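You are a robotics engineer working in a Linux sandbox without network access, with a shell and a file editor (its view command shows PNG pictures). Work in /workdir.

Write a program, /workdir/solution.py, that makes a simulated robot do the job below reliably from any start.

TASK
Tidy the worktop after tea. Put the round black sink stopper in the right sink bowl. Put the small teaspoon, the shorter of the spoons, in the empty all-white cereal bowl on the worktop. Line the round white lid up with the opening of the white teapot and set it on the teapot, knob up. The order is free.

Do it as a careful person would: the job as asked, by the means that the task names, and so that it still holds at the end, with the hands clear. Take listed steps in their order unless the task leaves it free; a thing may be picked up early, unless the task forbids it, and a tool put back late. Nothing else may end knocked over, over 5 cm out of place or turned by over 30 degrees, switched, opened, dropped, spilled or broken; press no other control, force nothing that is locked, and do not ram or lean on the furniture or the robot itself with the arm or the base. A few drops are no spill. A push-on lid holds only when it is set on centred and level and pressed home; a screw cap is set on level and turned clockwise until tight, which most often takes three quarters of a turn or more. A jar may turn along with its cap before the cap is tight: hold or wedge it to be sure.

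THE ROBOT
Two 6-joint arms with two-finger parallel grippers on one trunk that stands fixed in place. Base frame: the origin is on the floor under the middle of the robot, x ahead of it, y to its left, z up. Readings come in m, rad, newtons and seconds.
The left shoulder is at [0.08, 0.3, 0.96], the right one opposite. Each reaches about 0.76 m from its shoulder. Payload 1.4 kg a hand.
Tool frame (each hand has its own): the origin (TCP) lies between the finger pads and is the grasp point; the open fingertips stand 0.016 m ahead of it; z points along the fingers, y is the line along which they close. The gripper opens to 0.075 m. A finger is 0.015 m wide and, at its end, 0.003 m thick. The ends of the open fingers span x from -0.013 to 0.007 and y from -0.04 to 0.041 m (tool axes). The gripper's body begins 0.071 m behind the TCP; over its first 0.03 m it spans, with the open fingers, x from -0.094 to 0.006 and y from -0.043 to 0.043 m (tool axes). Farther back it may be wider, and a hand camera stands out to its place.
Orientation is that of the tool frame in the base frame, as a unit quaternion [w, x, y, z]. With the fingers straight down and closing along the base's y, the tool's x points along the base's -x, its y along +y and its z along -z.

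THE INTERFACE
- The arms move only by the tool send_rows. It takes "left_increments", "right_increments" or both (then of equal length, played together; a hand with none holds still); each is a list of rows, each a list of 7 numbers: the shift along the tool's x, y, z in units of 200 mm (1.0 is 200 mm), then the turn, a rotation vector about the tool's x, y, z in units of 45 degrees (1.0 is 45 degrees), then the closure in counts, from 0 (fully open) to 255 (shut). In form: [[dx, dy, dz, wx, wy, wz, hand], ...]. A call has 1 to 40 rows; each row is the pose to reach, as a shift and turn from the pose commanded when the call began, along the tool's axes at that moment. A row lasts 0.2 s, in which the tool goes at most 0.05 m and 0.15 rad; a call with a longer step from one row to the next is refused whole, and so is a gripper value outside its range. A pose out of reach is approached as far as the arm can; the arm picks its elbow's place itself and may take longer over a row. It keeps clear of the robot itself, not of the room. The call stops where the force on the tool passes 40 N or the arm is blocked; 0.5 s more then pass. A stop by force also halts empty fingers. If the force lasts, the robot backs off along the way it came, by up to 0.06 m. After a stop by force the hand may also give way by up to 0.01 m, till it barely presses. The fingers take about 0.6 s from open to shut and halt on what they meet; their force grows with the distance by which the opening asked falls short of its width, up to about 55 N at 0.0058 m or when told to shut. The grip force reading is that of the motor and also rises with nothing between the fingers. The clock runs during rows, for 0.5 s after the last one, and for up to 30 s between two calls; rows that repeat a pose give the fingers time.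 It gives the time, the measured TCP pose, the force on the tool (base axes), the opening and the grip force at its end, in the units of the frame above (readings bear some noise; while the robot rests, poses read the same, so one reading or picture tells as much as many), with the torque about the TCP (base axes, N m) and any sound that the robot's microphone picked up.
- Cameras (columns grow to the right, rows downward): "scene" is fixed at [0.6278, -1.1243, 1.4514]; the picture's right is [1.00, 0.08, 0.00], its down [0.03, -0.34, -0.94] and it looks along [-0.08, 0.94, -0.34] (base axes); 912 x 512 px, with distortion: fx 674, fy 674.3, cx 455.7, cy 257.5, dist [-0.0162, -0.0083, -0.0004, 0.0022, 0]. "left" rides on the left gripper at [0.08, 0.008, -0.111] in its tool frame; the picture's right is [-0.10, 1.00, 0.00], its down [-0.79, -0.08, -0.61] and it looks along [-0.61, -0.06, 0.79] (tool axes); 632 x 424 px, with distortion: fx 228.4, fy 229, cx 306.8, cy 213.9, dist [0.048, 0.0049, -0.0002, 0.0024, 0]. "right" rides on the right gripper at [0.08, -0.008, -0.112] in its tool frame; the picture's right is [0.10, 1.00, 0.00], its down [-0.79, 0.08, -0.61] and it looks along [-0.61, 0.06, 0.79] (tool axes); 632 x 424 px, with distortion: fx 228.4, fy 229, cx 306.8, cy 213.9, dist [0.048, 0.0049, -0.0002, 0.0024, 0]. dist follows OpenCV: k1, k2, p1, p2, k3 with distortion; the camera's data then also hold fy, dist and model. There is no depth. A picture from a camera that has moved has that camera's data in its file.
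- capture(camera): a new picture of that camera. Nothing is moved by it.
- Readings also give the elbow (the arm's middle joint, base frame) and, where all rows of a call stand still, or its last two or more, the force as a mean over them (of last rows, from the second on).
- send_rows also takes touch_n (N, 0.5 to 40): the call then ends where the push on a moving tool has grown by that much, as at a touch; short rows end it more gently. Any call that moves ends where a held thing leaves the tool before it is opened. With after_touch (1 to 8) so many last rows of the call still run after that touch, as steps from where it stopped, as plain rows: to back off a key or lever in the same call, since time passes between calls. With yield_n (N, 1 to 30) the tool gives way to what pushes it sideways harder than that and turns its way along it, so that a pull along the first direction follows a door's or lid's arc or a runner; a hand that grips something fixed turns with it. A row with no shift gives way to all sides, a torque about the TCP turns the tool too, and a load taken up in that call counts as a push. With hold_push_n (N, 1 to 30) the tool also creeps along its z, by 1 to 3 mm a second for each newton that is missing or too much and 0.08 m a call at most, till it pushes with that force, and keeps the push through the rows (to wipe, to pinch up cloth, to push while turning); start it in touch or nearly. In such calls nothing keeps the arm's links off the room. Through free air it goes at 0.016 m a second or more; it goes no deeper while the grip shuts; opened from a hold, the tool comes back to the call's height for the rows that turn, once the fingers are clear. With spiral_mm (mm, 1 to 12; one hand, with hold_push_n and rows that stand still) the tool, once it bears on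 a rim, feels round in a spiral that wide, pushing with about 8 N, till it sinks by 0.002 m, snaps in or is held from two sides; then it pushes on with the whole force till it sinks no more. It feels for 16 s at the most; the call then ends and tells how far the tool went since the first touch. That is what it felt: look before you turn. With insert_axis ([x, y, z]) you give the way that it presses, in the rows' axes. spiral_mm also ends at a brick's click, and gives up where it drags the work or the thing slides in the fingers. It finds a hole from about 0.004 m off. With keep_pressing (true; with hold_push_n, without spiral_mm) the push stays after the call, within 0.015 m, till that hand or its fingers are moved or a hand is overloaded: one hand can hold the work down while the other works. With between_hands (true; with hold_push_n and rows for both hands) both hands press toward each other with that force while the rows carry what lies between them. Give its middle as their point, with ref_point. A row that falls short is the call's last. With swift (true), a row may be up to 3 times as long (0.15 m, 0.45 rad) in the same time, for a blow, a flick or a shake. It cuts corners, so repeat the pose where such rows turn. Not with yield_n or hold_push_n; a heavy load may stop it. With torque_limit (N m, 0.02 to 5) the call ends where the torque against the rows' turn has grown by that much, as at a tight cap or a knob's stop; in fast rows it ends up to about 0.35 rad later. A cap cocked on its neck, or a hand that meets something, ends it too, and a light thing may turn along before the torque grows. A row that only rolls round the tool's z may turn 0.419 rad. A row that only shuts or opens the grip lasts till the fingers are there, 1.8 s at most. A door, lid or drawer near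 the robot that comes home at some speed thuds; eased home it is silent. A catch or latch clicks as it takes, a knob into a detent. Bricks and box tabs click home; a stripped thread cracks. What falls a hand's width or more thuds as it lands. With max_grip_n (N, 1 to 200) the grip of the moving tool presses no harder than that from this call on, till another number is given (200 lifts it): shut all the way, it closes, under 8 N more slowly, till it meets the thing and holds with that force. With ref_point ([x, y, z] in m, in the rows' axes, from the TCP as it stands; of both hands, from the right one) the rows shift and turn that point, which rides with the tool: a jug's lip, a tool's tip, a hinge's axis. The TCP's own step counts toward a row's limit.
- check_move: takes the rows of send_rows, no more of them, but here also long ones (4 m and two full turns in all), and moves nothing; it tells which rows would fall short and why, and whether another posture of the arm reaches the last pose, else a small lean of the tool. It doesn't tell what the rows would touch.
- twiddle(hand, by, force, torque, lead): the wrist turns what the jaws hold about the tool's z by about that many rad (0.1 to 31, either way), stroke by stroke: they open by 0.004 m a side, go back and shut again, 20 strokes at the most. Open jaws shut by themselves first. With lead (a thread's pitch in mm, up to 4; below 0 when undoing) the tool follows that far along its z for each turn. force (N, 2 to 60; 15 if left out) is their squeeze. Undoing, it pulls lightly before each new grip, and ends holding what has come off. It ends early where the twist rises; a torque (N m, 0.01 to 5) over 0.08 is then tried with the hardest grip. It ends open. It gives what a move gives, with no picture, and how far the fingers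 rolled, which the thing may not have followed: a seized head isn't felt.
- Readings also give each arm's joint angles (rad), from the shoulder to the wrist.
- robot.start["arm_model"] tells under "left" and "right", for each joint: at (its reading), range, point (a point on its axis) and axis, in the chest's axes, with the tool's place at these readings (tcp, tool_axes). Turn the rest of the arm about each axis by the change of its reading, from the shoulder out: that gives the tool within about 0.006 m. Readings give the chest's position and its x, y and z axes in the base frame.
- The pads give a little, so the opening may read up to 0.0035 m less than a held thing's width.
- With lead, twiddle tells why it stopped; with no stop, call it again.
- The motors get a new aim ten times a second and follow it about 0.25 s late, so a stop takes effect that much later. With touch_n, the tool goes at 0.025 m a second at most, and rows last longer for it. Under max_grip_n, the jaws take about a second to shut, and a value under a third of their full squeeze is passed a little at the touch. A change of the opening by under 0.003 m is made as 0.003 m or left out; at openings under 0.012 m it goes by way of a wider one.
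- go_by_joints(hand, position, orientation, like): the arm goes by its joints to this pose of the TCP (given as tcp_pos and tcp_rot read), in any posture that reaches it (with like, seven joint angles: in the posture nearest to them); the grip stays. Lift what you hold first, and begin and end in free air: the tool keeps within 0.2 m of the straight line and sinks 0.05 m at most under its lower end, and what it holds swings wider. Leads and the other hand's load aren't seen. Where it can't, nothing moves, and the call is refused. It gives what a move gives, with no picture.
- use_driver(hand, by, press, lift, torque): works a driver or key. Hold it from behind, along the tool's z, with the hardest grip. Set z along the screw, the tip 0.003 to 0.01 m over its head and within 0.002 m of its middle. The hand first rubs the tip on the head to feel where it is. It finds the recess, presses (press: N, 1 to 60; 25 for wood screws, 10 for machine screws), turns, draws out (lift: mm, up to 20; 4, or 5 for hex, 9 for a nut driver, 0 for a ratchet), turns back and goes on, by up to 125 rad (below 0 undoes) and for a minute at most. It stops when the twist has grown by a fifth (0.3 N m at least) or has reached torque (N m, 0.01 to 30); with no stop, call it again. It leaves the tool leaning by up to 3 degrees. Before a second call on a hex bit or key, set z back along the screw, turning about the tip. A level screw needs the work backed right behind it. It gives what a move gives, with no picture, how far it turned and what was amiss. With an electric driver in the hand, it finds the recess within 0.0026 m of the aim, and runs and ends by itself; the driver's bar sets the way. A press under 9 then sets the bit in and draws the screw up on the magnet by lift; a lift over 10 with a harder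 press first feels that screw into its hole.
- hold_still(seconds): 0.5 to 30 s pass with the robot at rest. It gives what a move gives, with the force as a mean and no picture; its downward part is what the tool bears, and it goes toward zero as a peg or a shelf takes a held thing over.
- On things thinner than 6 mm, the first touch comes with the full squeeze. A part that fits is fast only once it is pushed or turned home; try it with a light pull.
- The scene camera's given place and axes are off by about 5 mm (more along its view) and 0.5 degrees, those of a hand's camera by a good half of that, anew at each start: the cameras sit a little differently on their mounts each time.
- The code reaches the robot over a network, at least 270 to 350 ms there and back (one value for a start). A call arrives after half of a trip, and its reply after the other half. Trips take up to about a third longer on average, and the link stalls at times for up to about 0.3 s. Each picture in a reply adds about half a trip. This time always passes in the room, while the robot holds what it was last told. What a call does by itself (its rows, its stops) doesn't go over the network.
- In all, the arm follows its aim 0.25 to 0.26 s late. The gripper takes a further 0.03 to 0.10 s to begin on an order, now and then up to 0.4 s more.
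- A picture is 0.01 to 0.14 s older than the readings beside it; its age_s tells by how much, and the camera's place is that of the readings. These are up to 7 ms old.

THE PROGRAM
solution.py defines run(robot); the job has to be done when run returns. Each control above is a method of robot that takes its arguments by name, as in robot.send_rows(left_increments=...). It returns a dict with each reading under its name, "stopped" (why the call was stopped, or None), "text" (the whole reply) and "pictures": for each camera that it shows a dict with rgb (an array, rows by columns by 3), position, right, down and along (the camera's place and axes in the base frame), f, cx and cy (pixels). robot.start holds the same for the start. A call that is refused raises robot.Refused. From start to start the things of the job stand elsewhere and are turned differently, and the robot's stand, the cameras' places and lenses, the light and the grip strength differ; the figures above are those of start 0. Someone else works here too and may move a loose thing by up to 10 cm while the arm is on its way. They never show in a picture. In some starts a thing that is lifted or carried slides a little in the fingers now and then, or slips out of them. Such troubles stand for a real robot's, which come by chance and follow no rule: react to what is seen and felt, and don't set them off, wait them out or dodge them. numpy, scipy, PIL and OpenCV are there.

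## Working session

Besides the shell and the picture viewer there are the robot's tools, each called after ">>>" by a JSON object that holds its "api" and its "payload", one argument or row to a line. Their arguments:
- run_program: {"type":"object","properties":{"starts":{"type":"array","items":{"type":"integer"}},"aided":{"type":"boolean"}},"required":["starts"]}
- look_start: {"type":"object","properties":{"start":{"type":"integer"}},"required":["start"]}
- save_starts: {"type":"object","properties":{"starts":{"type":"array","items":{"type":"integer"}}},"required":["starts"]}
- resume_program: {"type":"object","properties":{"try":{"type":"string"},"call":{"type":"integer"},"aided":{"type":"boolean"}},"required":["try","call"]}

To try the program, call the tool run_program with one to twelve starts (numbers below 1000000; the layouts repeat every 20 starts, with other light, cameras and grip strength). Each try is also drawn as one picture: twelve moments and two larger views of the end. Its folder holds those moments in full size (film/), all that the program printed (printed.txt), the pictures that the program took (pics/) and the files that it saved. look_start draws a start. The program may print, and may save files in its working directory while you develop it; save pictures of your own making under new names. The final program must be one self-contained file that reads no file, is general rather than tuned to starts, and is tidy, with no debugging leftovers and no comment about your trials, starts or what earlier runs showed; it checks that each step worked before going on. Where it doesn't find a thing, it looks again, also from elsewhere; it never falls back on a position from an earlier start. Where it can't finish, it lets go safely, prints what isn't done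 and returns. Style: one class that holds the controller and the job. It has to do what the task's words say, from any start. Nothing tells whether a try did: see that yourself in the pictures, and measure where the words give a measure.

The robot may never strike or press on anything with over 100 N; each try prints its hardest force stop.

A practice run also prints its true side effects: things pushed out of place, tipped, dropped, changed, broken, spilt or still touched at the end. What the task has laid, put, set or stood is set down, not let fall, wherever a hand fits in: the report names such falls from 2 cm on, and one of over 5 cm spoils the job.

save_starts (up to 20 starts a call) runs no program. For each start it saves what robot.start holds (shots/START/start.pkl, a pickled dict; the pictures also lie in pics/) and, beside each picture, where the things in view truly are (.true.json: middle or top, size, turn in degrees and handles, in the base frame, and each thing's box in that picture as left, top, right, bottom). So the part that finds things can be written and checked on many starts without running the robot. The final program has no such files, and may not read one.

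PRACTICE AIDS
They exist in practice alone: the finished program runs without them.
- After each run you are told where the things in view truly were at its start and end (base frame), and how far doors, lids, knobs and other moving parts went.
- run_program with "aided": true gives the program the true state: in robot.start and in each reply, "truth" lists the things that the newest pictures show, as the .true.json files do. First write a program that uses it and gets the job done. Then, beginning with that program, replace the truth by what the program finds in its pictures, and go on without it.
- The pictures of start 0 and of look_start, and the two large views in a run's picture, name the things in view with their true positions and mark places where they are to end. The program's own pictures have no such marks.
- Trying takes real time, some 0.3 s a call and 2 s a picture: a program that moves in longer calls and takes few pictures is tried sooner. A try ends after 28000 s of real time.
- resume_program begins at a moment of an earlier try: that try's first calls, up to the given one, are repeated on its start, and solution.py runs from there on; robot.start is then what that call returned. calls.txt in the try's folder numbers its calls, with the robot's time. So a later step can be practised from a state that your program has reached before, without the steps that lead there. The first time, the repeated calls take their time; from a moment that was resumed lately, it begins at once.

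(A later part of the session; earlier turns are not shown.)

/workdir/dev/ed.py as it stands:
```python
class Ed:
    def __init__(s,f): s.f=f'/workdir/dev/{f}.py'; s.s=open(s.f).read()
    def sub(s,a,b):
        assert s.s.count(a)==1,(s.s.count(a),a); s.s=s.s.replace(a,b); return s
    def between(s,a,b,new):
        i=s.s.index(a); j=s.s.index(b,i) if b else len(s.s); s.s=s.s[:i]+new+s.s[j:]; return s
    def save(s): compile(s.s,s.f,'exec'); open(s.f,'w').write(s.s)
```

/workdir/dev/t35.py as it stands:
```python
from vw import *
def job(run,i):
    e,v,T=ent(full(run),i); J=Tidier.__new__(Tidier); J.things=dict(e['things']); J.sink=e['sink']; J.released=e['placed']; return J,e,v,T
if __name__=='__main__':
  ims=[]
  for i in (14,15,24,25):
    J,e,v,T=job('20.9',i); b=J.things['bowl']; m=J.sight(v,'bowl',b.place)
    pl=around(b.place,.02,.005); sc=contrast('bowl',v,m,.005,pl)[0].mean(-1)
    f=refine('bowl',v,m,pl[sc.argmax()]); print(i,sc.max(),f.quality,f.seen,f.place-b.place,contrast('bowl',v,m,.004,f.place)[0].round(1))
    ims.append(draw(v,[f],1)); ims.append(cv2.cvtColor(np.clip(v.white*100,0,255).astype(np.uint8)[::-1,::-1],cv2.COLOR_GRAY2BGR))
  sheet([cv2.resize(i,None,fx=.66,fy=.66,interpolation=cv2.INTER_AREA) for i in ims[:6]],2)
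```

```bash
cd /workdir/dev; sed -n 1,400p p5_job.py
```

```text
from p4_room import *

# The controller and the job

# How high a hand waits over a grasp.
HOVER = 0.045
# To look across the teapot's rim: the camera's height over the worktop, and the tool's tilt that keeps the rim in the picture.
PEEP_HEIGHT, PEEP_TILT = 0.158, np.radians(73.5)
# How far each joint at least trails its command while it turns.
FRICTION = np.array([0, .01, .006, .006, 0, 0])
# For each thing, the sine of the angle from above at which it is best looked at, and the least quality of a true fit from there.
STEEPNESS = {"stopper": 0.85, "spoon": 0.8, "lid": 0.65, "bowl": 0.82, "teapot": 0.3}
QUALITY = {"stopper": 0.5, "spoon": 0.3, "lid": 0.6, "bowl": 0.6, "teapot": 0.5}


def around(place, span, step):
    """A level grid of places round one."""
    steps = np.arange(-span, span + 1e-6, step)
    return place + grid(steps, steps, [0])


def pinpoint(name, view, mask, place, rot=UPRIGHT, turn=0.01, spans=(0.012, 0.012, 0.008)):
    """The fit of fine edges close to a place, or None."""
    return detect(name, view, mask, place + grid(*[np.arange(-span, span + 1e-6, 0.002) for span in spans]), 0.0015, rot, turn)


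def screened(points, eyes, things):
    """For each eye, which points lie behind one of the things."""
    hidden, ray = False, eyes[:, None] - points
    for name, thing in things.items():
        for radius, height in PROFILES[name][::2] if name in PROFILES else []:
            share = (thing.place[2] + height - points[:, 2:]) / np.maximum(ray[..., 2:], 1e-3)
            hidden |= (share[..., 0] > 0) & (np.linalg.norm((points + share * ray - thing.place)[..., :2], axis=-1) < radius)
    return hidden


def plain(view, places):
    """Which places a camera sees steeply enough, and from near enough, to tell where a thing stands."""
    ray = view.pos - places
    return (np.linalg.norm(ray, axis=-1) < 0.38) & (unit(ray)[..., 2] > 0.4)


def perched(thing):
    """Whether a thing lies on the teapot rather than on the worktop."""
    return thing.place[2] > TOP + LID_SEAT / 2


def agreed(fits):
    """The strongest group of sightings that lie close together."""
    places = np.array([true_place(fit) for fit in fits]).reshape(-1, 3)
    near = np.linalg.norm(places[:, None] - places, axis=-1) < 0.07
    votes = near @ np.array([fit.worth for fit in fits]) ** 3
    return [fit for fit, close in zip(fits, near[votes.argmax()]) if close] if fits else []


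def sort_out(sightings):
    """For each thing that shows more than once, the sightings that agree and that aren't in another thing's place."""
    def apart(fit, key):
        return np.linalg.norm((fit.place - groups[key][0].place)[:2]) > (0.13 if key == "sink" else 0.06)

    groups = {}
    for name in ("sink", "teapot", "bowl", "lid", "stopper"):
        group = agreed([fit for fit in sightings if fit.key == name and all(apart(fit, key) for key in groups)])
        if len(group) > 1:
            groups[name] = sorted(group, key=lambda fit: -fit.worth)
    return groups


def first_sightings(view):
    """What an uncalibrated picture seems to show."""
    fits, bodies, heights = [], [], TOP + np.array([-.025, 0, .025])
    for name in ("teapot", "bowl", "lid", "stopper", "sink"):
        x, y = ((.55, .8), (.1, .42)) if name == "sink" else ((.3, .84), (-.46, .45))
        fit = detect(name, view, open_part(view, bodies), grid(np.arange(*x, .01), np.arange(*y, .01), heights), .008, turn=.05)
        if fit and (name != "teapot" or fit.quality > 0.5):
            fit.key = name
            fits.append(fit)
            bodies += [solid(name, fit.place)] if name in PROFILES else []
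    return fits


class Tidier:
    """The controller of the two arms, and the job."""

    def __init__(self, robot):
        self.robot, self.reading = robot, dict(robot.start)
        self.random = np.random.default_rng(0)
        self.sink, self.lid_berth = None, None
        self.things, self.released = {}, {}
        self.arms = [Record(name=name, base=np.array([.06, y, .96]), offsets=np.zeros(6), mount=np.zeros(6),
                            opening=OPEN, load=None, parked=False) for name, y in (("right", -.3), ("left", .3))]
        for arm in self.arms:
            arm.aim = self.joints(arm)

    # Moving

    def read_pose(self, arm):
        """The tool's pose as the motors give it; joints and pose add the calibration."""
        w, x, y, z = self.reading[f"{arm.name}_tcp_rot"]
        return np.array(self.reading[f"{arm.name}_tcp_pos"]), Rotation.from_quat([x, y, z, w]).as_matrix()

    def joints(self, arm):
        return solve_joints(arm, *self.read_pose(arm)) + arm.offsets

    def pose(self, arm):
        return tool_pose(arm, self.joints(arm))

    def width(self, arm):
        return self.reading[f"{arm.name}_gripper_width"]

    def play(self, arm, path):
        """Send the arm through joint angles, one set to a row."""
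        arm.parked = False
        for part in np.array_split(path - arm.offsets, (len(path) + 19) // 20):
            (pos, rot), (places, rots) = tool_pose(arm, arm.aim), tool_pose(arm, part)
            rows = np.c_[(places - pos) @ rot / 0.2, Rotation.from_matrix(rot.T @ rots).as_rotvec() / (np.pi / 4),
                         np.full(len(part), 255 * (1 - arm.opening / OPEN))]
            reply = self.robot.send_rows(**{f"{arm.name}_increments": rows.tolist()})
            self.reading.update(reply)
            arm.aim = part[-1]
            if reply["stopped"] or any("out of reach" in key for key in reply):
                self.anchor(arm)
                if reply["stopped"] or abs(arm.aim + arm.offsets - path[-1]).max() > 0.08:
                    raise RuntimeError(reply["stopped"] or "a pose is out of reach")
                return

    def anchor(self, arm):
        """After a move that ended early, make the commanded pose known again by commanding it outright."""
        pose = {"position": self.reading[f"{arm.name}_tcp_pos"], "orientation": self.reading[f"{arm.name}_tcp_rot"]}
        arm.aim = self.joints(arm) - arm.offsets
        self.reading.update(self.robot.go_by_joints(hand=arm.name, like=self.reading[f"{arm.name}_joint angles"], **pose))

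    def follow(self, arm, stations, pace=1.0):
        """Go through joint angles by straight stretches, at an even pace."""
        stations = np.vstack([arm.aim + arm.offsets, stations])
        dense = np.vstack([np.linspace(first, last, 30) for first, last in zip(stations, stations[1:])])
        pos, rot = tool_pose(arm, dense)
        steps = np.max([np.linalg.norm(np.diff(pos, axis=0), axis=1) / 0.03, np.linalg.norm(np.diff(rot, axis=0), axis=(1, 2)) / 0.16,
                        abs(np.diff(dense, axis=0)).max(1) / 0.1], 0)
        effort = np.r_[0, np.cumsum(steps + 1e-9)]
        marks = np.r_[np.linspace(0, effort[-1], int(effort[-1] / pace) + 2)[1:], effort[-1], effort[-1]]
        self.play(arm, np.transpose([np.interp(marks, effort, column) for column in dense.T]))

    def rise(self, arm, height, pace=0.4):
        """Go straight up or down, as far as the arm reaches."""
        pos, rot = self.pose(arm)
        stations = solve_joints(arm, pos + np.linspace(0, height, 12)[:, None] * UP, rot)
        self.follow(arm, stations[:1 + np.cumprod(slack(arm, stations[1:]) > -0.05).sum()], pace)

    def nudge(self, arm, goal):
        """One slow small step that makes up for how far the joints trail their command."""
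        now, aim = self.joints(arm), arm.aim + arm.offsets
        lag, way = np.clip(aim - now, -0.05, 0.05), np.sign(goal - now) * (abs(goal - now) > 0.004)
        lag += way * np.maximum(FRICTION - way * lag, 0)
        self.play(arm, aim + np.outer([.15, .5, .85, 1, 1], goal + lag - aim))

    def lower(self, arm, pos, rot):
        """Creep straight down to a pose, stopping early on what is in the way. Gives the height that is left."""
        left, stalls = self.pose(arm)[0][2] - pos[2], 0
        for _ in range(40):
            if left < 0.001 or stalls == 3:
                break
            step = min(left, 0.0025 + left / 12)
            goal = solve_joints(arm, pos + (left - step) * UP, rot)
            if slack(arm, goal) < -0.07:
                break
            self.nudge(arm, goal)
            before, left = left, self.pose(arm)[0][2] - pos[2]
            stalls = stalls + 1 if before - left < 0.25 * step else 0
        return left

    def grip(self, arm, opening):
        arm.opening = opening
        self.play(arm, np.tile(arm.aim + arm.offsets, (2, 1)))

    # Planning

    def clearance(self, arm, joints, handled=None):
        """The gap between the arm and everything else. With a thing to be handled, the fingertips may come close.

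        A load is kept over the worktop, and only the stopper may pass over the sink."""
        centres, radii = hull(arm, joints, GRIPS[handled].opening) if handled else hull(arm, joints, arm.opening, arm.load)
        other = self.arms[arm is self.arms[0]]
        other_centres, other_radii = hull(other, self.joints(other), other.opening)
        obstacles = [np.c_[other_centres, 0 * other_radii, other_radii + 0.025][::4]]
        obstacles += [rings(name, thing.place, thing.rot) for name, thing in {**self.things, **self.released}.items() if name != handled]
        room = room_distance(centres, self.sink)
        if handled:
            room += np.maximum(0.034 - np.linalg.norm(centres - tool_pose(arm, joints)[0][..., None, :], axis=-1), 0)
        elif arm.load:
            footing = centres[..., -1, 0] - self.sink[0] - FRONT_EDGE
            if arm.load.name != "stopper":
                footing = np.minimum(footing, sink_distance(centres[..., -1, :], self.sink) - 0.02)
            room[..., -1] = np.minimum(room[..., -1], footing + 0.03)
        room[..., WRIST_BALL:] = np.minimum(room, box_distance(centres, *TRUNK))[..., WRIST_BALL:]
        return (np.minimum(room, ring_distance(centres, np.vstack(obstacles))) - radii).min(-1)

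    def ease(self, arm, name, pos, rot, heights):
        """How freely the arm stands at each tool pose and straight above it, and how near it is; -inf where it can't.

        With the load already in hand, tighter poses will do than while the grasp is being chosen."""
        joints, leeway = solve_joints(arm, pos + np.array(heights)[:, None, None] * UP, rot), 0.25 if arm.load else 0
        free = np.minimum((slack(arm, joints).min(0) - 0.02) / 0.15, 1)
        good = free > -leeway
        free[good] = np.minimum(free[good], (self.clearance(arm, joints[:, good], name).min(0) - 0.004) / 0.016)
        detour = np.linalg.norm(joints[-1] - self.joints(arm), axis=1)
        return np.where(free > -leeway, 2 * np.sign(free) * np.sqrt(abs(free)) - 0.1 * detour, -np.inf)

    def choose_berth(self, arm, load, berths):
        """The best tool pose for setting down a load, and its merit."""
        rot = berths.rot @ load.rot.T
        pos = berths.place - rot @ load.place
        merit = self.ease(arm, load.name, pos, rot, berths.heights) - berths.cost
        best = merit.argmax()
        return Record(arm=arm, pos=pos[best], rot=rot[best], merit=merit[best], height=berths.heights[-1])

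    def choose_grasp(self, name, thing, berths):
        """The best arm and tool pose for taking a thing so that it can be set down at one of the berths, or None."""
        ways, options, best = grasps(name, thing), [], None
        for arm in self.arms:
            merit = self.ease(arm, name, ways.pos, ways.rot, [0, HOVER / 2, HOVER]) - ways.cost
            options += [Record(arm=arm, pos=pos, rot=rot, merit=own, height=HOVER)
                        for pos, rot, own in zip(ways.pos, ways.rot, merit) if own > -np.inf and -rot[2, 2] <= np.cos(berths.least_tilt)]
        for option in sorted(options, key=lambda option: -option.merit):
            if best and option.merit + 1.7 < best.merit:
                break
            option.merit += self.choose_berth(option.arm, held(name, thing, option.pos, option.rot), berths).merit
            if option.merit > (best.merit if best else -np.inf):
                best = option
        return best

    def route(self, arm, goal):
        """Stations of a way to the given joint angles that keeps clear of everything and, if it can, a load upright."""
        ends = np.array([arm.aim + arm.offsets, goal])
        tight = self.clearance(arm, ends) - 0.003
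        for margin, sway in ((0.03, 0.1), (0.018, 0.3), (0.018, 3), (0.008, 3)):
            nodes = ends[0] + self.random.choice([0, 0, .3, .5, .7, 1, 1], (3000, 1)) * (ends[1] - ends[0])
            nodes += self.random.normal(size=nodes.shape) * self.random.uniform(0.05, 0.45, (len(nodes), 1))
            raised = ends[:, None] + grid([0], [-.1, -.2, -.3, -.45, -.6], [0], [0, .15, .3, .5], [0], [0])
            nodes = np.vstack([ends, *raised, nodes])
            tilt = np.arccos(tool_pose(arm, nodes)[1][:, 2] @ arm.load.rot[:, 2] * 0.9999) if arm.load else np.zeros(len(nodes))
            nodes = nodes[(slack(arm, nodes) > 0) & (tilt < tilt[:2].max() + sway)][:600]
            nodes = np.vstack([ends, nodes[self.clearance(arm, nodes) > margin][:140]])
            lengths = np.linalg.norm((nodes[:, None] - nodes) * [2, 2, 1.5, 1, .7, .5], axis=-1) + 0.1
            cleared = set()
            for _ in range(400):
                before, way = dijkstra(lengths, indices=1, return_predecessors=True)[1], [0]
                while before[way[-1]] >= 0:
                    way.append(before[way[-1]])
                if len(way) == 1:
                    break
                for i, j in set(zip(way, way[1:])) - cleared:
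                    path = np.linspace(nodes[i], nodes[j], int(lengths[i, j] / 0.04) + 2)
                    needed = np.minimum(margin, (tight + 0.05 * np.linalg.norm(path[:, None] - ends, axis=-1)).min(1))
                    if (self.clearance(arm, path) < needed).any():
                        lengths[i, j] = lengths[j, i] = np.inf
                        break
                    cleared.add((i, j))
                else:
                    return nodes[way[1:]]
        raise RuntimeError("there is no clear way for the arm")

    def travel(self, arm, goal):
        """Take the arm to the given joint angles, with the other arm out of the way."""
        other = self.arms[arm is self.arms[0]]
        if slack(arm, goal) < -0.05:
            raise RuntimeError("a pose is out of reach")
        if not other.parked:
            self.park(other)
        for station in self.route(arm, goal):
            self.follow(arm, station, 0.7 if arm.load else 1)

    def park(self, arm):
        for station in self.route(arm, mirrored(arm, PARKED) + arm.offsets):
            self.follow(arm, station)
        arm.parked = True

    # Looking

    def picture(self, arm):
        reply = self.robot.capture(camera=arm.name)
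        self.reading.update(reply)
        arm.view = make_view(arm, reply["pictures"][arm.name], self.read_pose(arm), self.width(arm))
        return arm.view

    def sight(self, view, name, place):
        """The mask of a picture in which a thing near a place may show: free of the gripper, its load and nearer things."""
        nearer = [solid(other, thing.place) for other, thing in self.things.items() if other != name and other in PROFILES
                  and (place is None or np.linalg.norm(thing.place - view.pos) < np.linalg.norm(place - view.pos))]
        load = view.arm.load
        if load:
            balls = balls_of(load.name, load.place, load.rot)
            nearer.append(view.tcp + (balls[:, None, :3] + balls[:, None, 3:] * np.r_[np.eye(3), -np.eye(3)]).reshape(-1, 3) @ view.tool.T)
        return open_part(view, nearer)

    def worktop(self, name, gap=0.0, margin=0.015):
        """The places where a thing could be, so far clear of the others and of the front edge. Only the spoon fits under them."""
        places = self.sink + grid(np.arange(FRONT_EDGE + margin, .17, .008), np.arange(-.74, .25, .008), [0])
        places = places[abs(room_distance(places + 0.03 * UP, self.sink) - 0.03) < 0.001]
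        others = [rings(other, thing.place, thing.rot) for other, thing in self.things.items() if other not in (name, "spoon")]
        distance = ring_distance(places + 0.03 * UP, np.vstack(others + [np.empty((0, 5))]))
        return places[distance > gap + (-0.01 if name == "spoon" else 0.025)]

    def look_round(self, swing):
        """Pictures of the worktop from both hands, with their lookouts swung a little to one side."""
        views = []
        for arm in self.arms:
            move = self.follow if self.sink is None else self.travel
            for joints in SURVEY + swing * np.array([1, 0, 0, 1, 1, 1]):
                move(arm, mirrored(arm, joints) + arm.offsets)
                views.append(self.picture(arm))
            move(arm, mirrored(arm, PARKED) + arm.offsets)
            arm.parked = True
        return views

    def locate(self, name, views):
        """Note a thing's pose where several pictures agree on it."""
        masks, places = [self.sight(view, name, None) for view in views], self.worktop(name)
        if name == "spoon":
            spoon = detect_spoon(views, masks, places)
            if spoon.quality > 0.16:
                self.things[name] = spoon
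            return
        fits = agreed([fit for view, mask in zip(views, masks) if (fit := detect(name, view, mask, places, 0.008))])
        if len(fits) > 1:
            x, y, _ = np.median([fit.place for fit in fits], 0)
            self.things[name] = Record(place=np.array([x, y, TOP]), rot=direction(name, fits))

    def survey(self):
        """Look round with both hands, find the sink and the things, and calibrate the arms on them."""
        for arm in self.arms:
            pos = self.pose(arm)[0]
            if pos[2] < 1:
                self.follow(arm, solve_joints(arm, np.array([pos[0] - 0.02, pos[1], 1]), attitude(0, 0.1)))
        views, sightings = [], []
        for swing in (0, 0.1, -0.1):
            views += self.look_round(swing)
            for arm in self.arms:
                find_mount(arm, [view for view in views if view.arm is arm])
            for view in views[-2 * len(SURVEY):]:
                place_camera(view)
                sightings += first_sightings(view)
            groups = sort_out(sightings)
            if len(groups) == 5:
                break
        if "sink" not in groups or len(groups) < 3:
            raise RuntimeError("the sink and the things on the worktop were not found")
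        places = calibrate(self.arms, sum(groups.values(), []))
        for span, step in ((0.03, 0.006), (0.012, 0.004)):
            self.things = {name: Record(place=place, rot=UPRIGHT) for name, place in places.items() if name != "sink"}
            sightings = []
            for view in views:
                for name, place in places.items():
                    mask = self.sight(view, name, None if name == "sink" else place)
                    fit = detect("worktop" if name == "sink" else name, view, mask, around(place, span, step), step, turn=0.02)
                    if fit:
                        fit.key = name
                        sightings.append(fit)
            places.update(calibrate(self.arms, sightings))
        self.sink = places.pop("sink")
        for name, place in places.items():
            self.things[name] = Record(place=place, rot=direction(name, [fit for fit in sightings if fit.key == name]))
        self.locate("spoon", views)

    def viewpoint(self, arm, name, thing, near, tried):
        """Joint angles near the given ones at which the camera has a thing in full sight, close by and away from places tried."""
        others = {key: other for key, other in self.things.items() if key != name}
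        view, balls = Record(**{**vars(arm.view), "opening": self.width(arm)}), balls_of(name, thing.place, thing.rot)
        middle, mask = balls[:, :3].mean(0), self.sight(view, name, view.pos)
        outline = balls[:, :3] + (balls[:, 3:] + 0.012) * unit(balls[:, :3] - middle)
        best = np.array([near, mirrored(arm, PARKED)])
        for spread in (0.5, 0.3, 0.15, 0.08):
            joints = self.random.choice(best, 2500) + spread * self.random.normal(size=(2500, 6)) * [.5, .7, .7, 1, 1, 1]
            joints = np.vstack([best, joints])
            joints = joints[slack(arm, joints) > 0.03]
            pos, rot = tool_pose(arm, joints)
            eyes = pos + rot @ view.seat
            seen = sample(mask, project(view, view.tcp + (outline - pos[:, None]) @ rot @ view.tool.T)) > screened(outline, eyes, others)
            cost = (0.6 * np.linalg.norm(joints - near, axis=1) + 8 * np.maximum(STEEPNESS[name] - unit(eyes - middle)[:, 2], 0)
                    + 8 * (1 - seen.mean(1)) + 10 * np.maximum(np.linalg.norm(eyes - middle, axis=1) - 0.2, 0)
                    + 20 * sum(np.maximum(0.12 - np.linalg.norm(eyes - eye, axis=1), 0) for eye in tried))
            order = np.argsort(cost)[:800]
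            cost = cost[order] + 500 * np.maximum(0.03 - self.clearance(arm, joints[order]), 0)
            best = joints[order[np.argsort(cost)[:25]]]
        if self.clearance(arm, best[0]) < 0.02:
            raise RuntimeError(f"there is no room to look at the {name}")
        return best[0]

    def spot(self, name, view, places, step):
        """A thing's pose among the given places, going by one picture; or None."""
        mask = self.sight(view, name, None if name == "spoon" else places.mean(0))
        if name == "spoon":
            spoon = detect_spoon([view], [mask], places)
            return spoon if spoon.quality > QUALITY[name] and plain(view, spoon.place) else None
        fit = detect(name, view, mask, places, step)
        if name == "stopper":
            dish = pinpoint("dish", view, mask, np.r_[fit.place[:2], TOP] if fit else places.mean(0))
            fit = dish if dish and dish.quality > 0.55 else fit
        if fit and fit.quality > QUALITY[name] and abs(fit.place[2] - TOP) < 0.015:
            ray = unit(fit.place - view.pos)
```

```bash
cd /workdir/dev; sed -n 400,800p p5_job.py
```

```text
            ray = unit(fit.place - view.pos)
            return Record(place=fit.place + 0.5 * ray * ray[2] * (TOP - fit.place[2]), rot=direction(name, [fit]), quality=fit.quality)

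    def look(self, arm, wanted):
        """Take a picture, place the wanted thing anew and note any other that has moved. Tells whether the wanted one shows."""
        view, seen = self.picture(arm), False
        for name, thing in list(self.things.items()):
            pixels = project(view, balls_of(name, thing.place, thing.rot)[:, :3])
            if name != wanted and not (plain(view, thing.place) and sample(self.sight(view, name, thing.place), pixels).mean() > 0.9):
                continue
            found = self.spot(name, view, around(thing.place, 0.02, 0.005), 0.005)
            if not found or found.quality < 0.75:
                places = self.worktop(name)
                places = places[plain(view, places) & (np.linalg.norm(places - thing.place, axis=1) < 0.14)]
                rival = self.spot(name, view, places, 0.007) if len(places) else None
                found = rival if rival and (not found or rival.quality > found.quality + 0.03) else found
            if found and (name == wanted or (np.linalg.norm(found.place - thing.place) > 0.02 and found.quality > QUALITY[name] + 0.15)):
                if name == "teapot" and unit(view.pos - found.place)[2] < 0.8:
                    found.rot = thing.rot
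                self.things[name] = found
                seen = seen or name == wanted
        return seen

    def known(self, name):
        """A thing's pose, after looking round for it if need be."""
        for _ in range(2):
            if name not in self.things:
                self.locate(name, self.look_round(self.random.uniform(-0.1, 0.1)))
        if name not in self.things:
            raise RuntimeError(f"the {name} was not found")
        return self.things[name]

    def find(self, name, arm=None, near=None):
        """Look at a thing from close by until it shows where it is expected. After three misses, look round for it."""
        tried = []
        for _ in range(8):
            thing = self.known(name)
            looker = arm or self.arms[int(thing.place[1] > 0)]
            self.travel(looker, self.viewpoint(looker, name, thing, self.joints(looker) if near is None else near, tried))
            if not self.look(looker, name):
                tried.append(looker.view.pos)
                if len(tried) % 3 == 0:
                    del self.things[name]
            elif np.linalg.norm(self.things[name].place - thing.place) < 0.02:
                return
        raise RuntimeError(f"the {name} does not show clearly")

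    def unmoved(self, arm, name):
        """Take another look at a thing. Tells whether it keeps its pose, as far as the picture shows."""
        before = self.things[name]
        self.look(arm, name)
        agreement = self.things[name].rot[:, 0] @ before.rot[:, 0]
        return np.linalg.norm(self.things[name].place - before.place) < 0.012 and (agreement if name == "spoon" else abs(agreement)) > 0.96

    # Handling

    def holding(self, arm, name):
        """Whether the shut fingers stand as far apart as they do on a thing."""
        low, high = GRIPS[name].widths
        return low < self.width(arm) < high

    def carried(self, arm):
        """The pose of the load in the room."""
        pos, rot = self.pose(arm)
        return Record(place=pos + rot @ arm.load.place, rot=rot @ arm.load.rot)

    def hover(self, stop):
        """Take an arm to just above a grasp or a berth."""
        self.travel(stop.arm, solve_joints(stop.arm, stop.pos + stop.height * UP, stop.rot))

    def reach_for(self, name, berths):
        """Bring a hand over a thing, going by fresh pictures. Gives the grasp."""
        for _ in range(5):
            planned = self.choose_grasp(name, self.known(name), berths)
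            if not planned:
                self.find(name)
            elif not perched(self.things[name]):
                self.find(name, planned.arm, solve_joints(planned.arm, planned.pos + 0.06 * UP, planned.rot))
            thing = self.things[name]
            grasp = self.choose_grasp(name, thing, berths)
            if not grasp:
                raise RuntimeError(f"the {name} is out of reach")
            if planned and grasp.arm is planned.arm:
                self.grip(grasp.arm, GRIPS[name].opening)
                self.hover(grasp)
                if name == "lid" or self.unmoved(grasp.arm, name):
                    grasp.pos = grasp.pos + self.things[name].place - thing.place
                    return grasp
                self.grip(grasp.arm, OPEN)
        raise RuntimeError(f"the {name} does not keep its place")

    def take(self, name, berths):
        """Pick a thing up so that it can be set down at one of the berths. Gives the arm that holds it."""
        grasp = self.reach_for(name, berths)
        arm = grasp.arm
        if self.lower(arm, grasp.pos, grasp.rot) > 0.008:
            raise RuntimeError(f"the fingers met something above the {name}")
        self.grip(arm, 0)
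        if not self.holding(arm, name):
            self.released[name] = self.things.pop(name)
            self.grip(arm, GRIPS[name].opening)
            raise RuntimeError(f"the fingers missed the {name}")
        arm.load = held(name, self.things.pop(name), *self.pose(arm))
        arm.load.origin = grasp
        self.rise(arm, HOVER, 0.25)
        if not self.holding(arm, name):
            raise RuntimeError(f"the {name} slipped out of the fingers")
        return arm

    def berth(self, arm, berths):
        """The best of the berths for the load in hand."""
        berth = self.choose_berth(arm, arm.load, berths)
        if berth.merit == -np.inf:
            raise RuntimeError(f"the place for the {arm.load.name} is out of reach")
        return berth

    def aim_at(self, arm, name, berths_of):
        """With the load in hand, look at the thing that is to take it. Gives the berth."""
        berth = self.berth(arm, berths_of(self.known(name).place))
        self.find(name, arm, solve_joints(arm, berth.pos + (berth.height + 0.03) * UP, berth.rot))
        return self.berth(arm, berths_of(self.things[name].place))

    def let_go(self, arm, height):
        """Open the fingers, note where the load was left, and draw the hand straight up."""
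        name = arm.load.name
        self.released[name], arm.load = self.carried(arm), None
        self.grip(arm, GRIPS[name].opening)
        self.rise(arm, height)
        self.grip(arm, OPEN)

    def put(self, berth, beyond):
        """Lower the load until it is borne, going at most so far beyond its berth, and let go of it."""
        self.hover(berth)
        self.lower(berth.arm, berth.pos - beyond * UP, berth.rot)
        self.let_go(berth.arm, berth.height)

    def take_back(self, name):
        """Count a thing that has left the fingers as lying on the worktop again."""
        self.things[name] = flat(self.released.pop(name))

    def recover(self):
        """After a mishap: note where a load was lost, draw the hand up, and put back what it still holds."""
        for arm in self.arms:
            if arm.load and not self.holding(arm, arm.load.name):
                self.released[arm.load.name], arm.load = self.carried(arm), None
                self.grip(arm, 0.02)
            if arm.opening < OPEN:
                if self.pose(arm)[0][2] < TOP + 0.2:
                    self.rise(arm, HOVER)
                if arm.load:
                    self.put(arm.load.origin, 0.006)
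                self.grip(arm, OPEN)

    def confirm(self, arm, name, thing, shows):
        """Whether some picture of a thing passes a test, looking from other places if the first one doesn't."""
        tried = []
        for _ in range(3):
            self.travel(arm, self.viewpoint(arm, name, thing, self.joints(arm), tried))
            if shows(self.picture(arm)):
                return True
            tried.append(arm.view.pos)
        return False

    # The job

    def bring_stopper(self):
        """Take the stopper by its fin and set it on the sink's floor."""
        berths = sink_berths(self.sink)
        self.put(self.berth(self.take("stopper", berths), berths), 0.03)

    def check_stopper(self):
        """See that the stopper lies on the sink's floor."""
        def shows(view):
            return pinpoint("dish", view, open_part(view), stopper.place, turn=0.03, spans=(0.03, 0.03, 0.01))

        x, y, _ = self.released["stopper"].place
        stopper = Record(place=np.array([x, y, SINK_FLOOR]), rot=UPRIGHT)
        if room_distance(np.array([x, y, TOP]), self.sink) < 0.001 or not self.confirm(self.arms[1], "stopper", stopper, shows):
            self.take_back("stopper")
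            raise RuntimeError("the stopper does not show in the sink")

    def choose_pinch(self, stations):
        """The best arm and tool poses for dragging the spoon through poses, by its neck or by an end; or None."""
        options = []
        for ahead, cost in ((0, 0), (0.05, 0.3), (-0.045, 1)):
            ways = [grasps("spoon", Record(place=spoon.place + ahead * spoon.rot[:, 0], rot=spoon.rot)) for spoon in stations]
            pos, rot = np.array([way.pos for way in ways]), np.array([way.rot for way in ways])
            for arm in self.arms:
                merit = np.min([self.ease(arm, "spoon", way.pos, way.rot, [0, HOVER]) for way in ways], 0) - ways[0].cost / 3 - cost
                best = merit.argmax()
                options.append(Record(arm=arm, pos=pos[0, best], rot=rot[0, best], merit=merit[best], height=HOVER,
                                      path=solve_joints(arm, pos[:, best] + 0.004 * UP, rot[:, best])))
        return max((option for option in options if option.merit > -np.inf), key=lambda option: option.merit, default=None)

    def draw_out_spoon(self, berths):
        """Drag the spoon over the worktop to a pose from which it can be taken to the bowl."""
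        spoon, places = self.things["spoon"], self.worktop("spoon", 0.1, 0.07)
        places = places[np.argsort(np.linalg.norm(places - spoon.place, axis=1))]
        for place, turn in ((places[rank], turn) for rank in (0, 20, 60, 120) for turn in (0, 0.5, -0.5, 1, -1)):
            stations = [Record(place=spoon.place + share * (place - spoon.place), rot=spoon.rot @ about(2, part * turn))
                        for share, part in ((0, 0), (0.5, 0), (1, 0), (1, 0.5), (1, 1))]
            grasp = self.choose_grasp("spoon", stations[-1], berths)
            if grasp and grasp.merit > 0 and (pinch := self.choose_pinch(stations)):
                break
        else:
            raise RuntimeError("the spoon is out of reach")
        self.grip(pinch.arm, 0.044)
        self.hover(pinch)
        self.lower(pinch.arm, pinch.pos, pinch.rot)
        self.grip(pinch.arm, 0)
        self.follow(pinch.arm, pinch.path, 0.2)
        self.things["spoon"] = stations[-1]
        self.grip(pinch.arm, 0.044)
        self.recover()

    def bring_spoon(self):
        """Take the spoon by its neck and stand it in the bowl, head down."""
        berths = bowl_berths(self.known("bowl").place)
        if not self.choose_grasp("spoon", self.known("spoon"), berths):
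            self.find("spoon")
        if not self.choose_grasp("spoon", self.things["spoon"], berths):
            self.draw_out_spoon(berths)
        arm = self.take("spoon", berths)
        for _ in range(4):
            berth = self.aim_at(arm, "bowl", bowl_berths)
            self.hover(berth)
            if self.unmoved(arm, "bowl"):
                return self.put(berth, 0.004)
        raise RuntimeError("the bowl does not keep its place")

    def check_spoon(self):
        """See that the spoon's head lies on the bowl's floor."""
        def shows(view):
            fit = self.spot("bowl", view, around(bowl.place, 0.02, 0.005), 0.005)
            return fit and filled(view, fit.place)

        bowl, arm = self.known("bowl"), self.arms[0]
        if np.linalg.norm((self.released["spoon"].place - bowl.place)[:2]) < 0.12:
            self.find("bowl", arm, self.joints(arm))
            bowl = self.things["bowl"]
            if filled(arm.view, bowl.place) or self.confirm(arm, "bowl", bowl, shows):
                return
        self.take_back("spoon")
        raise RuntimeError("the spoon does not show in the bowl")

    def bring_lid_nearer(self, berths):
        """Set the lid down by the front edge, where the hand can take it as flat as the reach to the teapot needs."""
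        places = self.worktop("lid", 0.055, 0.055)
        places = places[places[:, 0] == places[0, 0]][::4]
        for place in sorted(places, key=lambda place: np.linalg.norm(place - self.things["lid"].place)):
            if self.choose_grasp("lid", Record(place=place, rot=UPRIGHT), berths):
                self.put(self.berth(self.take("lid", level_berths(place)), level_berths(place)), 0.008)
                return self.take_back("lid")
        raise RuntimeError("the teapot is out of reach")

    def measure_lid(self, arm, view):
        """Note how the lid sits in the fingers, going by its underside. Tells whether that shows."""
        lid = self.carried(arm)
        fit = pinpoint("underside", view, open_part(view), lid.place - 0.004 * UP, lid.rot, 0.1, (0.012, 0.012, 0.012))
        if fit and fit.quality > 0.5:
            arm.load.place, arm.load.rot = (fit.place - view.tcp) @ view.tool, view.tool.T @ fit.rot
            return True
        return False

    def see_opening(self, view):
        """The teapot's open rim in a picture, or None."""
        rim = pinpoint("rim", view, self.sight(view, "teapot", view.pos), self.things["teapot"].place)
        return rim if rim and rim.quality > 0.5 else None

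    def peep(self, berth, extra):
        """A picture from a little behind a berth on the teapot, with the camera just above the rim or so much higher."""
        heading = np.arctan2(berth.rot[1, 2], berth.rot[0, 2])
        rot = attitude(heading, PEEP_TILT - 5.5 * extra)
        height = TOP + PEEP_HEIGHT + extra - (rot @ berth.arm.view.seat)[2]
        for back in (0.05, 0.065, 0.08, 0.095, 0.11):
            joints = solve_joints(berth.arm, np.r_[(berth.pos - back * level(heading))[:2], height], rot)
            if slack(berth.arm, joints) > 0.05:
                break
        self.travel(berth.arm, joints)
        return self.picture(berth.arm)

    def line_up(self, arm):
        """Measure the teapot's rim and the lid in one picture, and hold the lid over the opening. Gives the berth."""
        for extra in (0, 0.015, 0.03):
            berth = self.berth(arm, teapot_berths(self.things["teapot"].place))
            view = self.peep(berth, extra)
            self.measure_lid(arm, view)
            if rim := self.see_opening(view):
                break
            self.aim_at(arm, "teapot", teapot_berths)
        else:
            raise RuntimeError("the teapot's opening does not show")
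        self.things["teapot"].place, berths = rim.place, teapot_berths(rim.place)
        berths.cost = 10 * np.linalg.norm(berths.rot @ arm.load.rot.T - berth.rot, axis=(1, 2))
        self.lid_berth = berth = self.berth(arm, berths)
        self.hover(berth)
        if not self.measure_lid(arm, self.picture(arm)):
            raise RuntimeError("the lid has turned in the fingers")
        berth.pos = berths.place[0] - berth.rot @ arm.load.place
        return berth

    def bring_lid(self):
        """Take the lid by its knob and lower it into the opening. It is let go only once it has sunk to its seat."""
        berths = teapot_berths(self.known("teapot").place)
        if not perched(self.known("lid")) and not self.choose_grasp("lid", self.things["lid"], berths):
            self.find("lid")
        if perched(self.things["lid"]) or not self.choose_grasp("lid", self.things["lid"], berths):
            self.bring_lid_nearer(berths)
        arm = self.take("lid", berths)
        for allowance in (0.003, 0.004, 0.005, 0.005):
            berth = self.line_up(arm)
            stop = self.lower(arm, berth.pos - 0.01 * UP, berth.rot) - 0.01
            if -0.007 < stop < allowance:
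                return self.let_go(arm, berth.height)
            self.rise(arm, berth.height - stop)
        raise RuntimeError("the lid does not go into the teapot's opening")

    def check_lid(self):
        """See that the lid sits centred and level on the teapot."""
        seat = self.known("teapot").place + LID_SEAT * UP
        if self.lid_berth and np.linalg.norm((self.released["lid"].place - seat)[:2]) < 0.06:
            for extra in (0, 0.015):
                view = self.peep(self.lid_berth, extra)
                seam = pinpoint("seam", view, open_part(view), seat, turn=0.1)
                centred = seam and seam.quality > 0.68 and np.linalg.norm((seam.place - seat) * [1, 1, 3]) < 0.012
                if centred and seam.rot[2, 2] > np.cos(np.radians(3)):
                    return
            if not self.see_opening(view):
                del self.released["lid"]
                self.things["lid"] = Record(place=seat + 0.002 * UP + 0.006 * self.lid_berth.rot[:, 2] * [1, 1, 0], rot=UPRIGHT)
                raise RuntimeError("the lid sits askew on the teapot")
        self.take_back("lid")
        raise RuntimeError("the lid is not on the teapot yet")

    def attempt(self, *steps):
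        """Do steps in turn, and tell whether they worked."""
        try:
            for step in steps:
                step()
        except (RuntimeError, self.robot.Refused) as trouble:
            print(f"Trouble: {trouble}.")
            return False
        return True

    def tidy(self, name, bring, check):
        """Bring a thing to its place and see that it is there, trying again after a mishap. Tells whether it is there."""
        for _ in range(9):
            if name not in self.released:
                self.attempt(self.recover, bring)
            if self.attempt(self.recover) and name in self.released and self.attempt(check):
                return True
        return False

    def run(self):
        jobs = {"the stopper is not in the sink": ("stopper", self.bring_stopper, self.check_stopper),
                "the teaspoon is not in the bowl": ("spoon", self.bring_spoon, self.check_spoon),
                "the lid is not on the teapot": ("lid", self.bring_lid, self.check_lid)}
        left = list(jobs)
        if self.attempt(self.survey):
            left = [fault for fault, job in jobs.items() if not self.tidy(*job)]
            self.attempt(self.recover)
            for arm in self.arms:
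                self.attempt(lambda: self.park(arm))
        print(f"Not done: {'; '.join(left)}." if left else "Done.")


def run(robot):
    Tidier(robot).run()
```

```bash
cd /workdir/dev; cat t49.py; grep -n "def bowl_berths" -A22 p4_room.py; grep -n "def teapot_berths" -A16 p4_room.py; cat ends.py
```

```text
from t14 import *
import t35
from multiprocessing import Pool
def one(s):
    rng=np.random.default_rng(s); res=[]
    V=t35.job('24.120',18)[2]
    for k in range(5):
        J=world(s); th=J.things['teapot']
        if k: J.things['teapot']=th=Record(place=th.place+[[0,0,0],[.04,0,0],[.07,0,0],[.03,-.05,0],[-.05,0,0]][k],rot=th.rot)
        J.things.pop('stopper'); J.things.pop('spoon')
        b=teapot_berths(th.place); g=J.choose_grasp('lid',J.things['lid'],b)
        if not g: res.append('  none   '); continue
        arm=g.arm; arm.load=held('lid',J.things.pop('lid'),g.pos,g.rot); berth=J.berth(arm,b)
        v=Record(**vars(V)); v.arm=arm; arm.view=v
        if arm.name!=V.arm.name: v.seat=v.seat*[1,-1,1]; v.facing=v.facing*[1,-1,1]*[[-1],[1],[1]]
        out=[]
        J.travel=lambda a,q:out.append(q); J.picture=lambda a:None; J.peep(berth,float(sys.argv[1])); v.motors=out[0]; place_camera(v)
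        px=project(v,th.place+circle(.043,.116)); tilt=np.degrees(np.arccos(-berth.rot[2,2]))
        res.append(f'{arm.name[0]}{tilt:.0f}:{px[:,1].min():3.0f}/{slack(arm,out[0]):.1f}/{np.linalg.norm((v.pos-th.place)[:2])*100:.0f}')
    return f'{s:2d} '+' | '.join(res)
if __name__=='__main__': print('\n'.join(Pool(2).map(one,range(20),1)))
111:def bowl_berths(bowl):
112-    """Poses for the spoon with its head down in the bowl and its handle on the rim."""
113-    turn, slope, roll = grid(np.arange(0, 6.2, np.pi / 12), np.radians([20, 27, 33, 40]), np.radians([-30, -15, 0, 15, 30])).T
114-    rot = about(2, turn) @ about(1, slope) @ about(0, roll)
115-    rim = bowl - 0.072 * level(turn) + 0.072 * UP
116-    return Record(place=rim + rot[..., 0] * (0.138 * np.cos(slope) - 0.066)[:, None], rot=rot,
117-                  cost=4 * (slope - np.radians(33)) ** 2 + roll ** 2, heights=[0, .03, .07], least_tilt=0.0)
118-
119-
120-def level_berths(place, least_tilt=0.0):
121-    """Poses for a round thing that is to stand level at a place."""
122-    turn = np.radians(np.arange(0, 360, 4))
123-    return Record(place=np.tile(place, (len(turn), 1)), rot=about(2, turn), cost=0 * turn, heights=[0, .016, .032], least_tilt=least_tilt)
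124-
125-
126-def teapot_berths(teapot):
127-    """Poses for the lid in the teapot's opening. The hand has to lie nearly flat for its camera to see under the lid."""
128-    return level_berths(teapot + LID_SEAT * UP, least_tilt=np.radians(76))
126:def teapot_berths(teapot):
127-    """Poses for the lid in the teapot's opening. The hand has to lie nearly flat for its camera to see under the lid."""
128-    return level_berths(teapot + LID_SEAT * UP, least_tilt=np.radians(76))
# python ends.py run [starts] : the program's own check pictures (stopper, spoon, lid) of each try
from t14 import *
import glob,json,sys
rows=[]
def crop(f,j,p,half):
    v=Record(pos=np.array(j['position']),axes=np.array([j['right'],j['down'],j['along']]),dist=j['dist'],fx=j['f'],fy=j['fy'],cx=j['cx'],cy=j['cy'])
    c=project(v,p); h=half*v.fx/((p-v.pos)@v.axes[2]); im=cv2.imread(f); k=70/h
    M=np.array([[-k,0,70+k*c[0]],[0,-k,70+k*c[1]]]); return cv2.warpAffine(im,M,(140,140),flags=cv2.INTER_CUBIC)
for d in sorted(glob.glob(f'/workdir/runs/{int(sys.argv[1]):03d}_start*')):
    s=int(d.split('start')[-1]); J=world(s%20)
    if sys.argv[2:] and str(s) not in sys.argv[2:]: continue
    P=[(f,json.load(open(f[:-3]+'json'))) for f in sorted(glob.glob(d+'/pics/*.png')) if 'scene' not in f]
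    if len(P)<12: continue
    def last(test,at=None): return [x for x in P if test(np.array(x[1]['position'])) and (at is None or unit(at-x[1]['position'])@x[1]['along']>.62)][-1]
    b=J.things['bowl'].place; t=J.things['teapot'].place; k=J.sink
    a=last(lambda p:np.linalg.norm((p-k)[:2])<.17 and p[2]<1.0)
    e=last(lambda p:unit(p-b)[2]>.7 and np.linalg.norm(p-b)<.36 and np.linalg.norm((p-b)[:2])<.2,b)
    ims=[(255*(crop(*a,np.array([k[0]-.07,k[1],.69]),.12)/255)**.6).astype(np.uint8),crop(*e,b+.04*UP,.11),crop(*P[-1],t+.115*UP,.07)]
    im=np.hstack(ims); cv2.putText(im,str(s),(2,14),0,.5,(0,255,255),1); rows.append(np.pad(im,((2,2),(4,4),(0,0))))
while len(rows)%3: rows.append(0*rows[0])
cv2.imwrite('m.png',np.vstack([np.hstack(rows[i:i+3]) for i in range(0,len(rows),3)]))
```

```bash
cd /workdir/dev; python - <<'E'
from ed import Ed
Ed('p5_job').sub("for back in (0.05, 0.065, 0.08, 0.095, 0.11):","for back in np.arange(0.05, 0.16, 0.015):").save()
E
grep -n "for back" p5_job.py; for e in 0 0.015 0.03; do echo extra $e; python t49.py $e; done 2>&1 | cut -c1-110
```

```text
674:        for back in np.arange(0.05, 0.16, 0.015):
extra 0
 0 r82: 32/0.4/19 | r90: 42/0.1/20 |   none    | r82: 32/0.3/19 | r82: 32/0.7/19
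 1 r82: 32/0.8/19 | r82: 32/0.6/19 | r82: 32/0.4/19 | r82: 32/0.8/19 | r82: 32/1.1/19
 2 r78: 32/0.6/19 | r86: 32/0.1/19 |   none    | r78: 32/0.4/19 | r78: 32/0.9/19
 3 r82: 32/0.5/19 | r86: 42/0.2/20 |   none    | r82: 32/0.3/19 | r82: 32/0.8/19
 4 r82: 32/0.4/19 | r90: 42/0.1/20 |   none    | r82: 32/0.3/19 | r82: 32/0.7/19
 5 r82: 32/0.4/19 | r90: 42/0.1/20 |   none    | r82: 32/0.3/19 | r82: 32/0.7/19
 6 r90: 42/0.2/20 |   none    |   none    | r94: 50/0.2/22 | r82: 32/0.5/19
 7 l82: 32/0.5/19 | l86: 32/0.1/19 | l94: 50/0.1/22 | l90: 42/0.1/20 | l82: 32/0.8/19
 8 r82: 32/0.4/19 | r90: 42/0.1/20 |   none    | r82: 32/0.3/19 | r82: 32/0.7/19
 9 r78: 32/0.9/19 | r78: 32/0.6/19 | r78: 32/0.4/19 | r78: 32/0.8/19 | r78: 32/1.1/19
10 r82: 32/0.2/19 | r94: 50/0.1/22 |   none    | r86: 42/0.2/20 | r82: 32/0.6/19
11 r82: 32/0.5/19 | r86: 32/0.1/19 | r94: 50/0.1/22 | r78: 32/0.4/19 | r82: 32/0.8/19
12 l82: 32/0.8/19 | l82: 32/0.6/19 | l82: 32/0.3/19 | r82: 32/0.5/19 | l82: 32/1.0/19
13 r82: 32/0.4/19 | r90: 42/0.1/20 |   none    | r86: 42/0.1/20 | r82: 32/0.7/19
14 r82: 32/0.5/19 | r86: 32/0.1/19 | l94: 56/0.2/23 | r82: 32/0.5/19 | r82: 32/0.8/19
15 r82: 32/0.6/19 | r82: 32/0.2/19 | r90: 50/0.2/22 | r78: 32/0.4/19 | r82: 32/0.9/19
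16 r78: 32/0.8/19 | r78: 32/0.5/19 | r82: 32/0.3/19 | r78: 32/0.7/19 | r78: 32/1.0/19
17 r82: 32/0.5/19 | r86: 32/0.2/19 | r94: 50/0.2/22 | r82: 32/0.5/19 | r82: 32/0.8/19
18 r82: 32/0.7/19 | r82: 32/0.5/19 | r82: 32/0.2/19 | r82: 32/0.7/19 | r82: 32/1.0/19
19 l82: 32/0.5/19 | l86: 42/0.2/20 |   none    | r86: 32/0.1/19 | l82: 32/0.8/19
extra 0.015
 0 r82: 31/0.1/19 | r90: 61/0.2/23 |   none    | r82: 43/0.2/20 | r82: 31/0.5/19
 1 r82: 31/0.7/19 | r82: 31/0.4/19 | r82: 31/0.1/19 | r82: 31/0.6/19 | r82: 31/0.9/19
 2 r78: 31/0.4/19 | r86: 53/0.1/22 |   none    | r78: 31/0.1/19 | r78: 31/0.7/19
 3 r82: 31/0.2/19 | r86: 53/0.1/22 |   none    | r82: 43/0.2/20 | r82: 31/0.6/19
 4 r82: 31/0.1/19 | r90: 61/0.2/23 |   none    | r82: 43/0.2/20 | r82: 31/0.5/19
 5 r82: 31/0.1/19 | r90: 61/0.2/23 |   none    | r82: 43/0.2/20 | r82: 31/0.5/19
 6 r90: 61/0.2/23 |   none    |   none    | r94: 61/0.1/23 | r82: 31/0.3/19
 7 l82: 31/0.2/19 | l86: 53/0.2/22 | l94: 68/0.2/25 | l90: 61/0.2/23 | l82: 31/0.6/19
 8 r82: 31/0.1/19 | r90: 61/0.2/23 |   none    | r82: 43/0.2/20 | r82: 31/0.5/19
 9 r78: 31/0.7/19 | r78: 31/0.5/19 | r78: 31/0.2/19 | r78: 31/0.6/19 | r78: 31/0.9/19
10 r82: 43/0.1/20 | r94: 68/0.2/25 |   none    | r86: 53/0.1/22 | r82: 31/0.4/19
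11 r82: 31/0.3/19 | r86: 53/0.2/22 | r94: 68/0.2/25 | r78: 31/0.1/19 | r82: 31/0.7/19
12 l82: 31/0.6/19 | l82: 31/0.3/19 | l82: 43/0.2/20 | r82: 31/0.3/19 | l82: 31/0.9/19
13 r82: 31/0.1/19 | r90: 61/0.2/23 |   none    | r86: 61/0.1/23 | r82: 31/0.5/19
14 r82: 31/0.3/19 | r86: 53/0.2/22 | l94: 68/0.1/25 | r82: 31/0.2/19 | r82: 31/0.6/19
15 r82: 31/0.3/19 | r82: 43/0.1/20 | r90: 61/0.1/23 | r78: 31/0.2/19 | r82: 31/0.7/19
16 r78: 31/0.6/19 | r78: 31/0.3/19 | r82: 43/0.2/20 | r78: 31/0.6/19 | r78: 31/0.8/19
17 r82: 31/0.3/19 | r86: 43/0.1/20 | r94: 61/0.1/23 | r82: 31/0.2/19 | r82: 31/0.7/19
18 r82: 31/0.6/19 | r82: 31/0.3/19 | r82: 43/0.1/20 | r82: 31/0.5/19 | r82: 31/0.8/19
19 l82: 31/0.2/19 | l86: 53/0.1/22 |   none    | r86: 53/0.2/22 | l82: 31/0.6/19
extra 0.03
 0 r82: 58/0.1/22 | r90: 81/0.2/27 |   none    | r82: 67/0.2/24 | r82: 32/0.3/19
 1 r82: 32/0.5/19 | r82: 32/0.1/19 | r82: 58/0.1/22 | r82: 32/0.4/19 | r82: 32/0.8/19
 2 r78: 46/0.2/21 | r86: 75/0.2/25 |   none    | r78: 57/0.1/22 | r78: 32/0.5/19
 3 r82: 46/0.1/21 | r86: 75/0.1/25 |   none    | r82: 67/0.2/24 | r82: 32/0.4/19
 4 r82: 58/0.1/22 | r90: 81/0.2/27 |   none    | r82: 67/0.2/24 | r82: 32/0.3/19
 5 r82: 58/0.1/22 | r90: 81/0.2/27 |   none    | r82: 67/0.2/24 | r82: 32/0.3/19
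 6 r90: 75/0.1/25 |   none    |   none    | r94: 81/0.1/27 | r82: 46/0.1/21
 7 l82: 46/0.1/21 | l86: 75/0.2/25 | l94: 87/0.2/28 | l90: 81/0.2/27 | l82: 32/0.4/19
 8 r82: 58/0.1/22 | r90: 81/0.2/27 |   none    | r82: 67/0.2/24 | r82: 32/0.3/19
 9 r78: 32/0.5/19 | r78: 32/0.2/19 | r78: 57/0.2/22 | r78: 32/0.4/19 | r78: 32/0.8/19
10 r82: 67/0.2/24 | r94: 87/0.2/28 |   none    | r86: 75/0.2/25 | r82: 32/0.2/19
11 r82: 46/0.2/21 | r86: 75/0.2/25 | r94: 87/0.2/28 | r78: 57/0.2/22 | r82: 32/0.5/19
12 l82: 32/0.4/19 | l82: 46/0.2/21 | l82: 67/0.2/24 | r82: 46/0.1/21 | l82: 32/0.7/19
13 r82: 58/0.1/22 | r90: 81/0.2/27 |   none    | r86: 87/0.2/28 | r82: 32/0.3/19
14 r82: 46/0.1/21 | r86: 75/0.3/25 | l94: 87/0.1/28 | r82: 57/0.2/22 | r82: 32/0.4/19
15 r82: 46/0.2/21 | r82: 67/0.1/24 | r90: 81/0.1/27 | r78: 57/0.2/22 | r82: 32/0.5/19
16 r78: 32/0.4/19 | r78: 46/0.2/21 | r82: 67/0.2/24 | r78: 32/0.3/19 | r78: 32/0.7/19
17 r82: 46/0.2/21 | r86: 67/0.1/24 | r94: 81/0.1/27 | r82: 57/0.2/22 | r82: 32/0.5/19
18 r82: 32/0.4/19 | r82: 46/0.1/21 | r82: 67/0.1/24 | r82: 32/0.2/19 | r82: 32/0.7/19
19 l82: 46/0.1/21 | l86: 75/0.2/25 |   none    | r86: 75/0.2/25 | l82: 32/0.4/19
```

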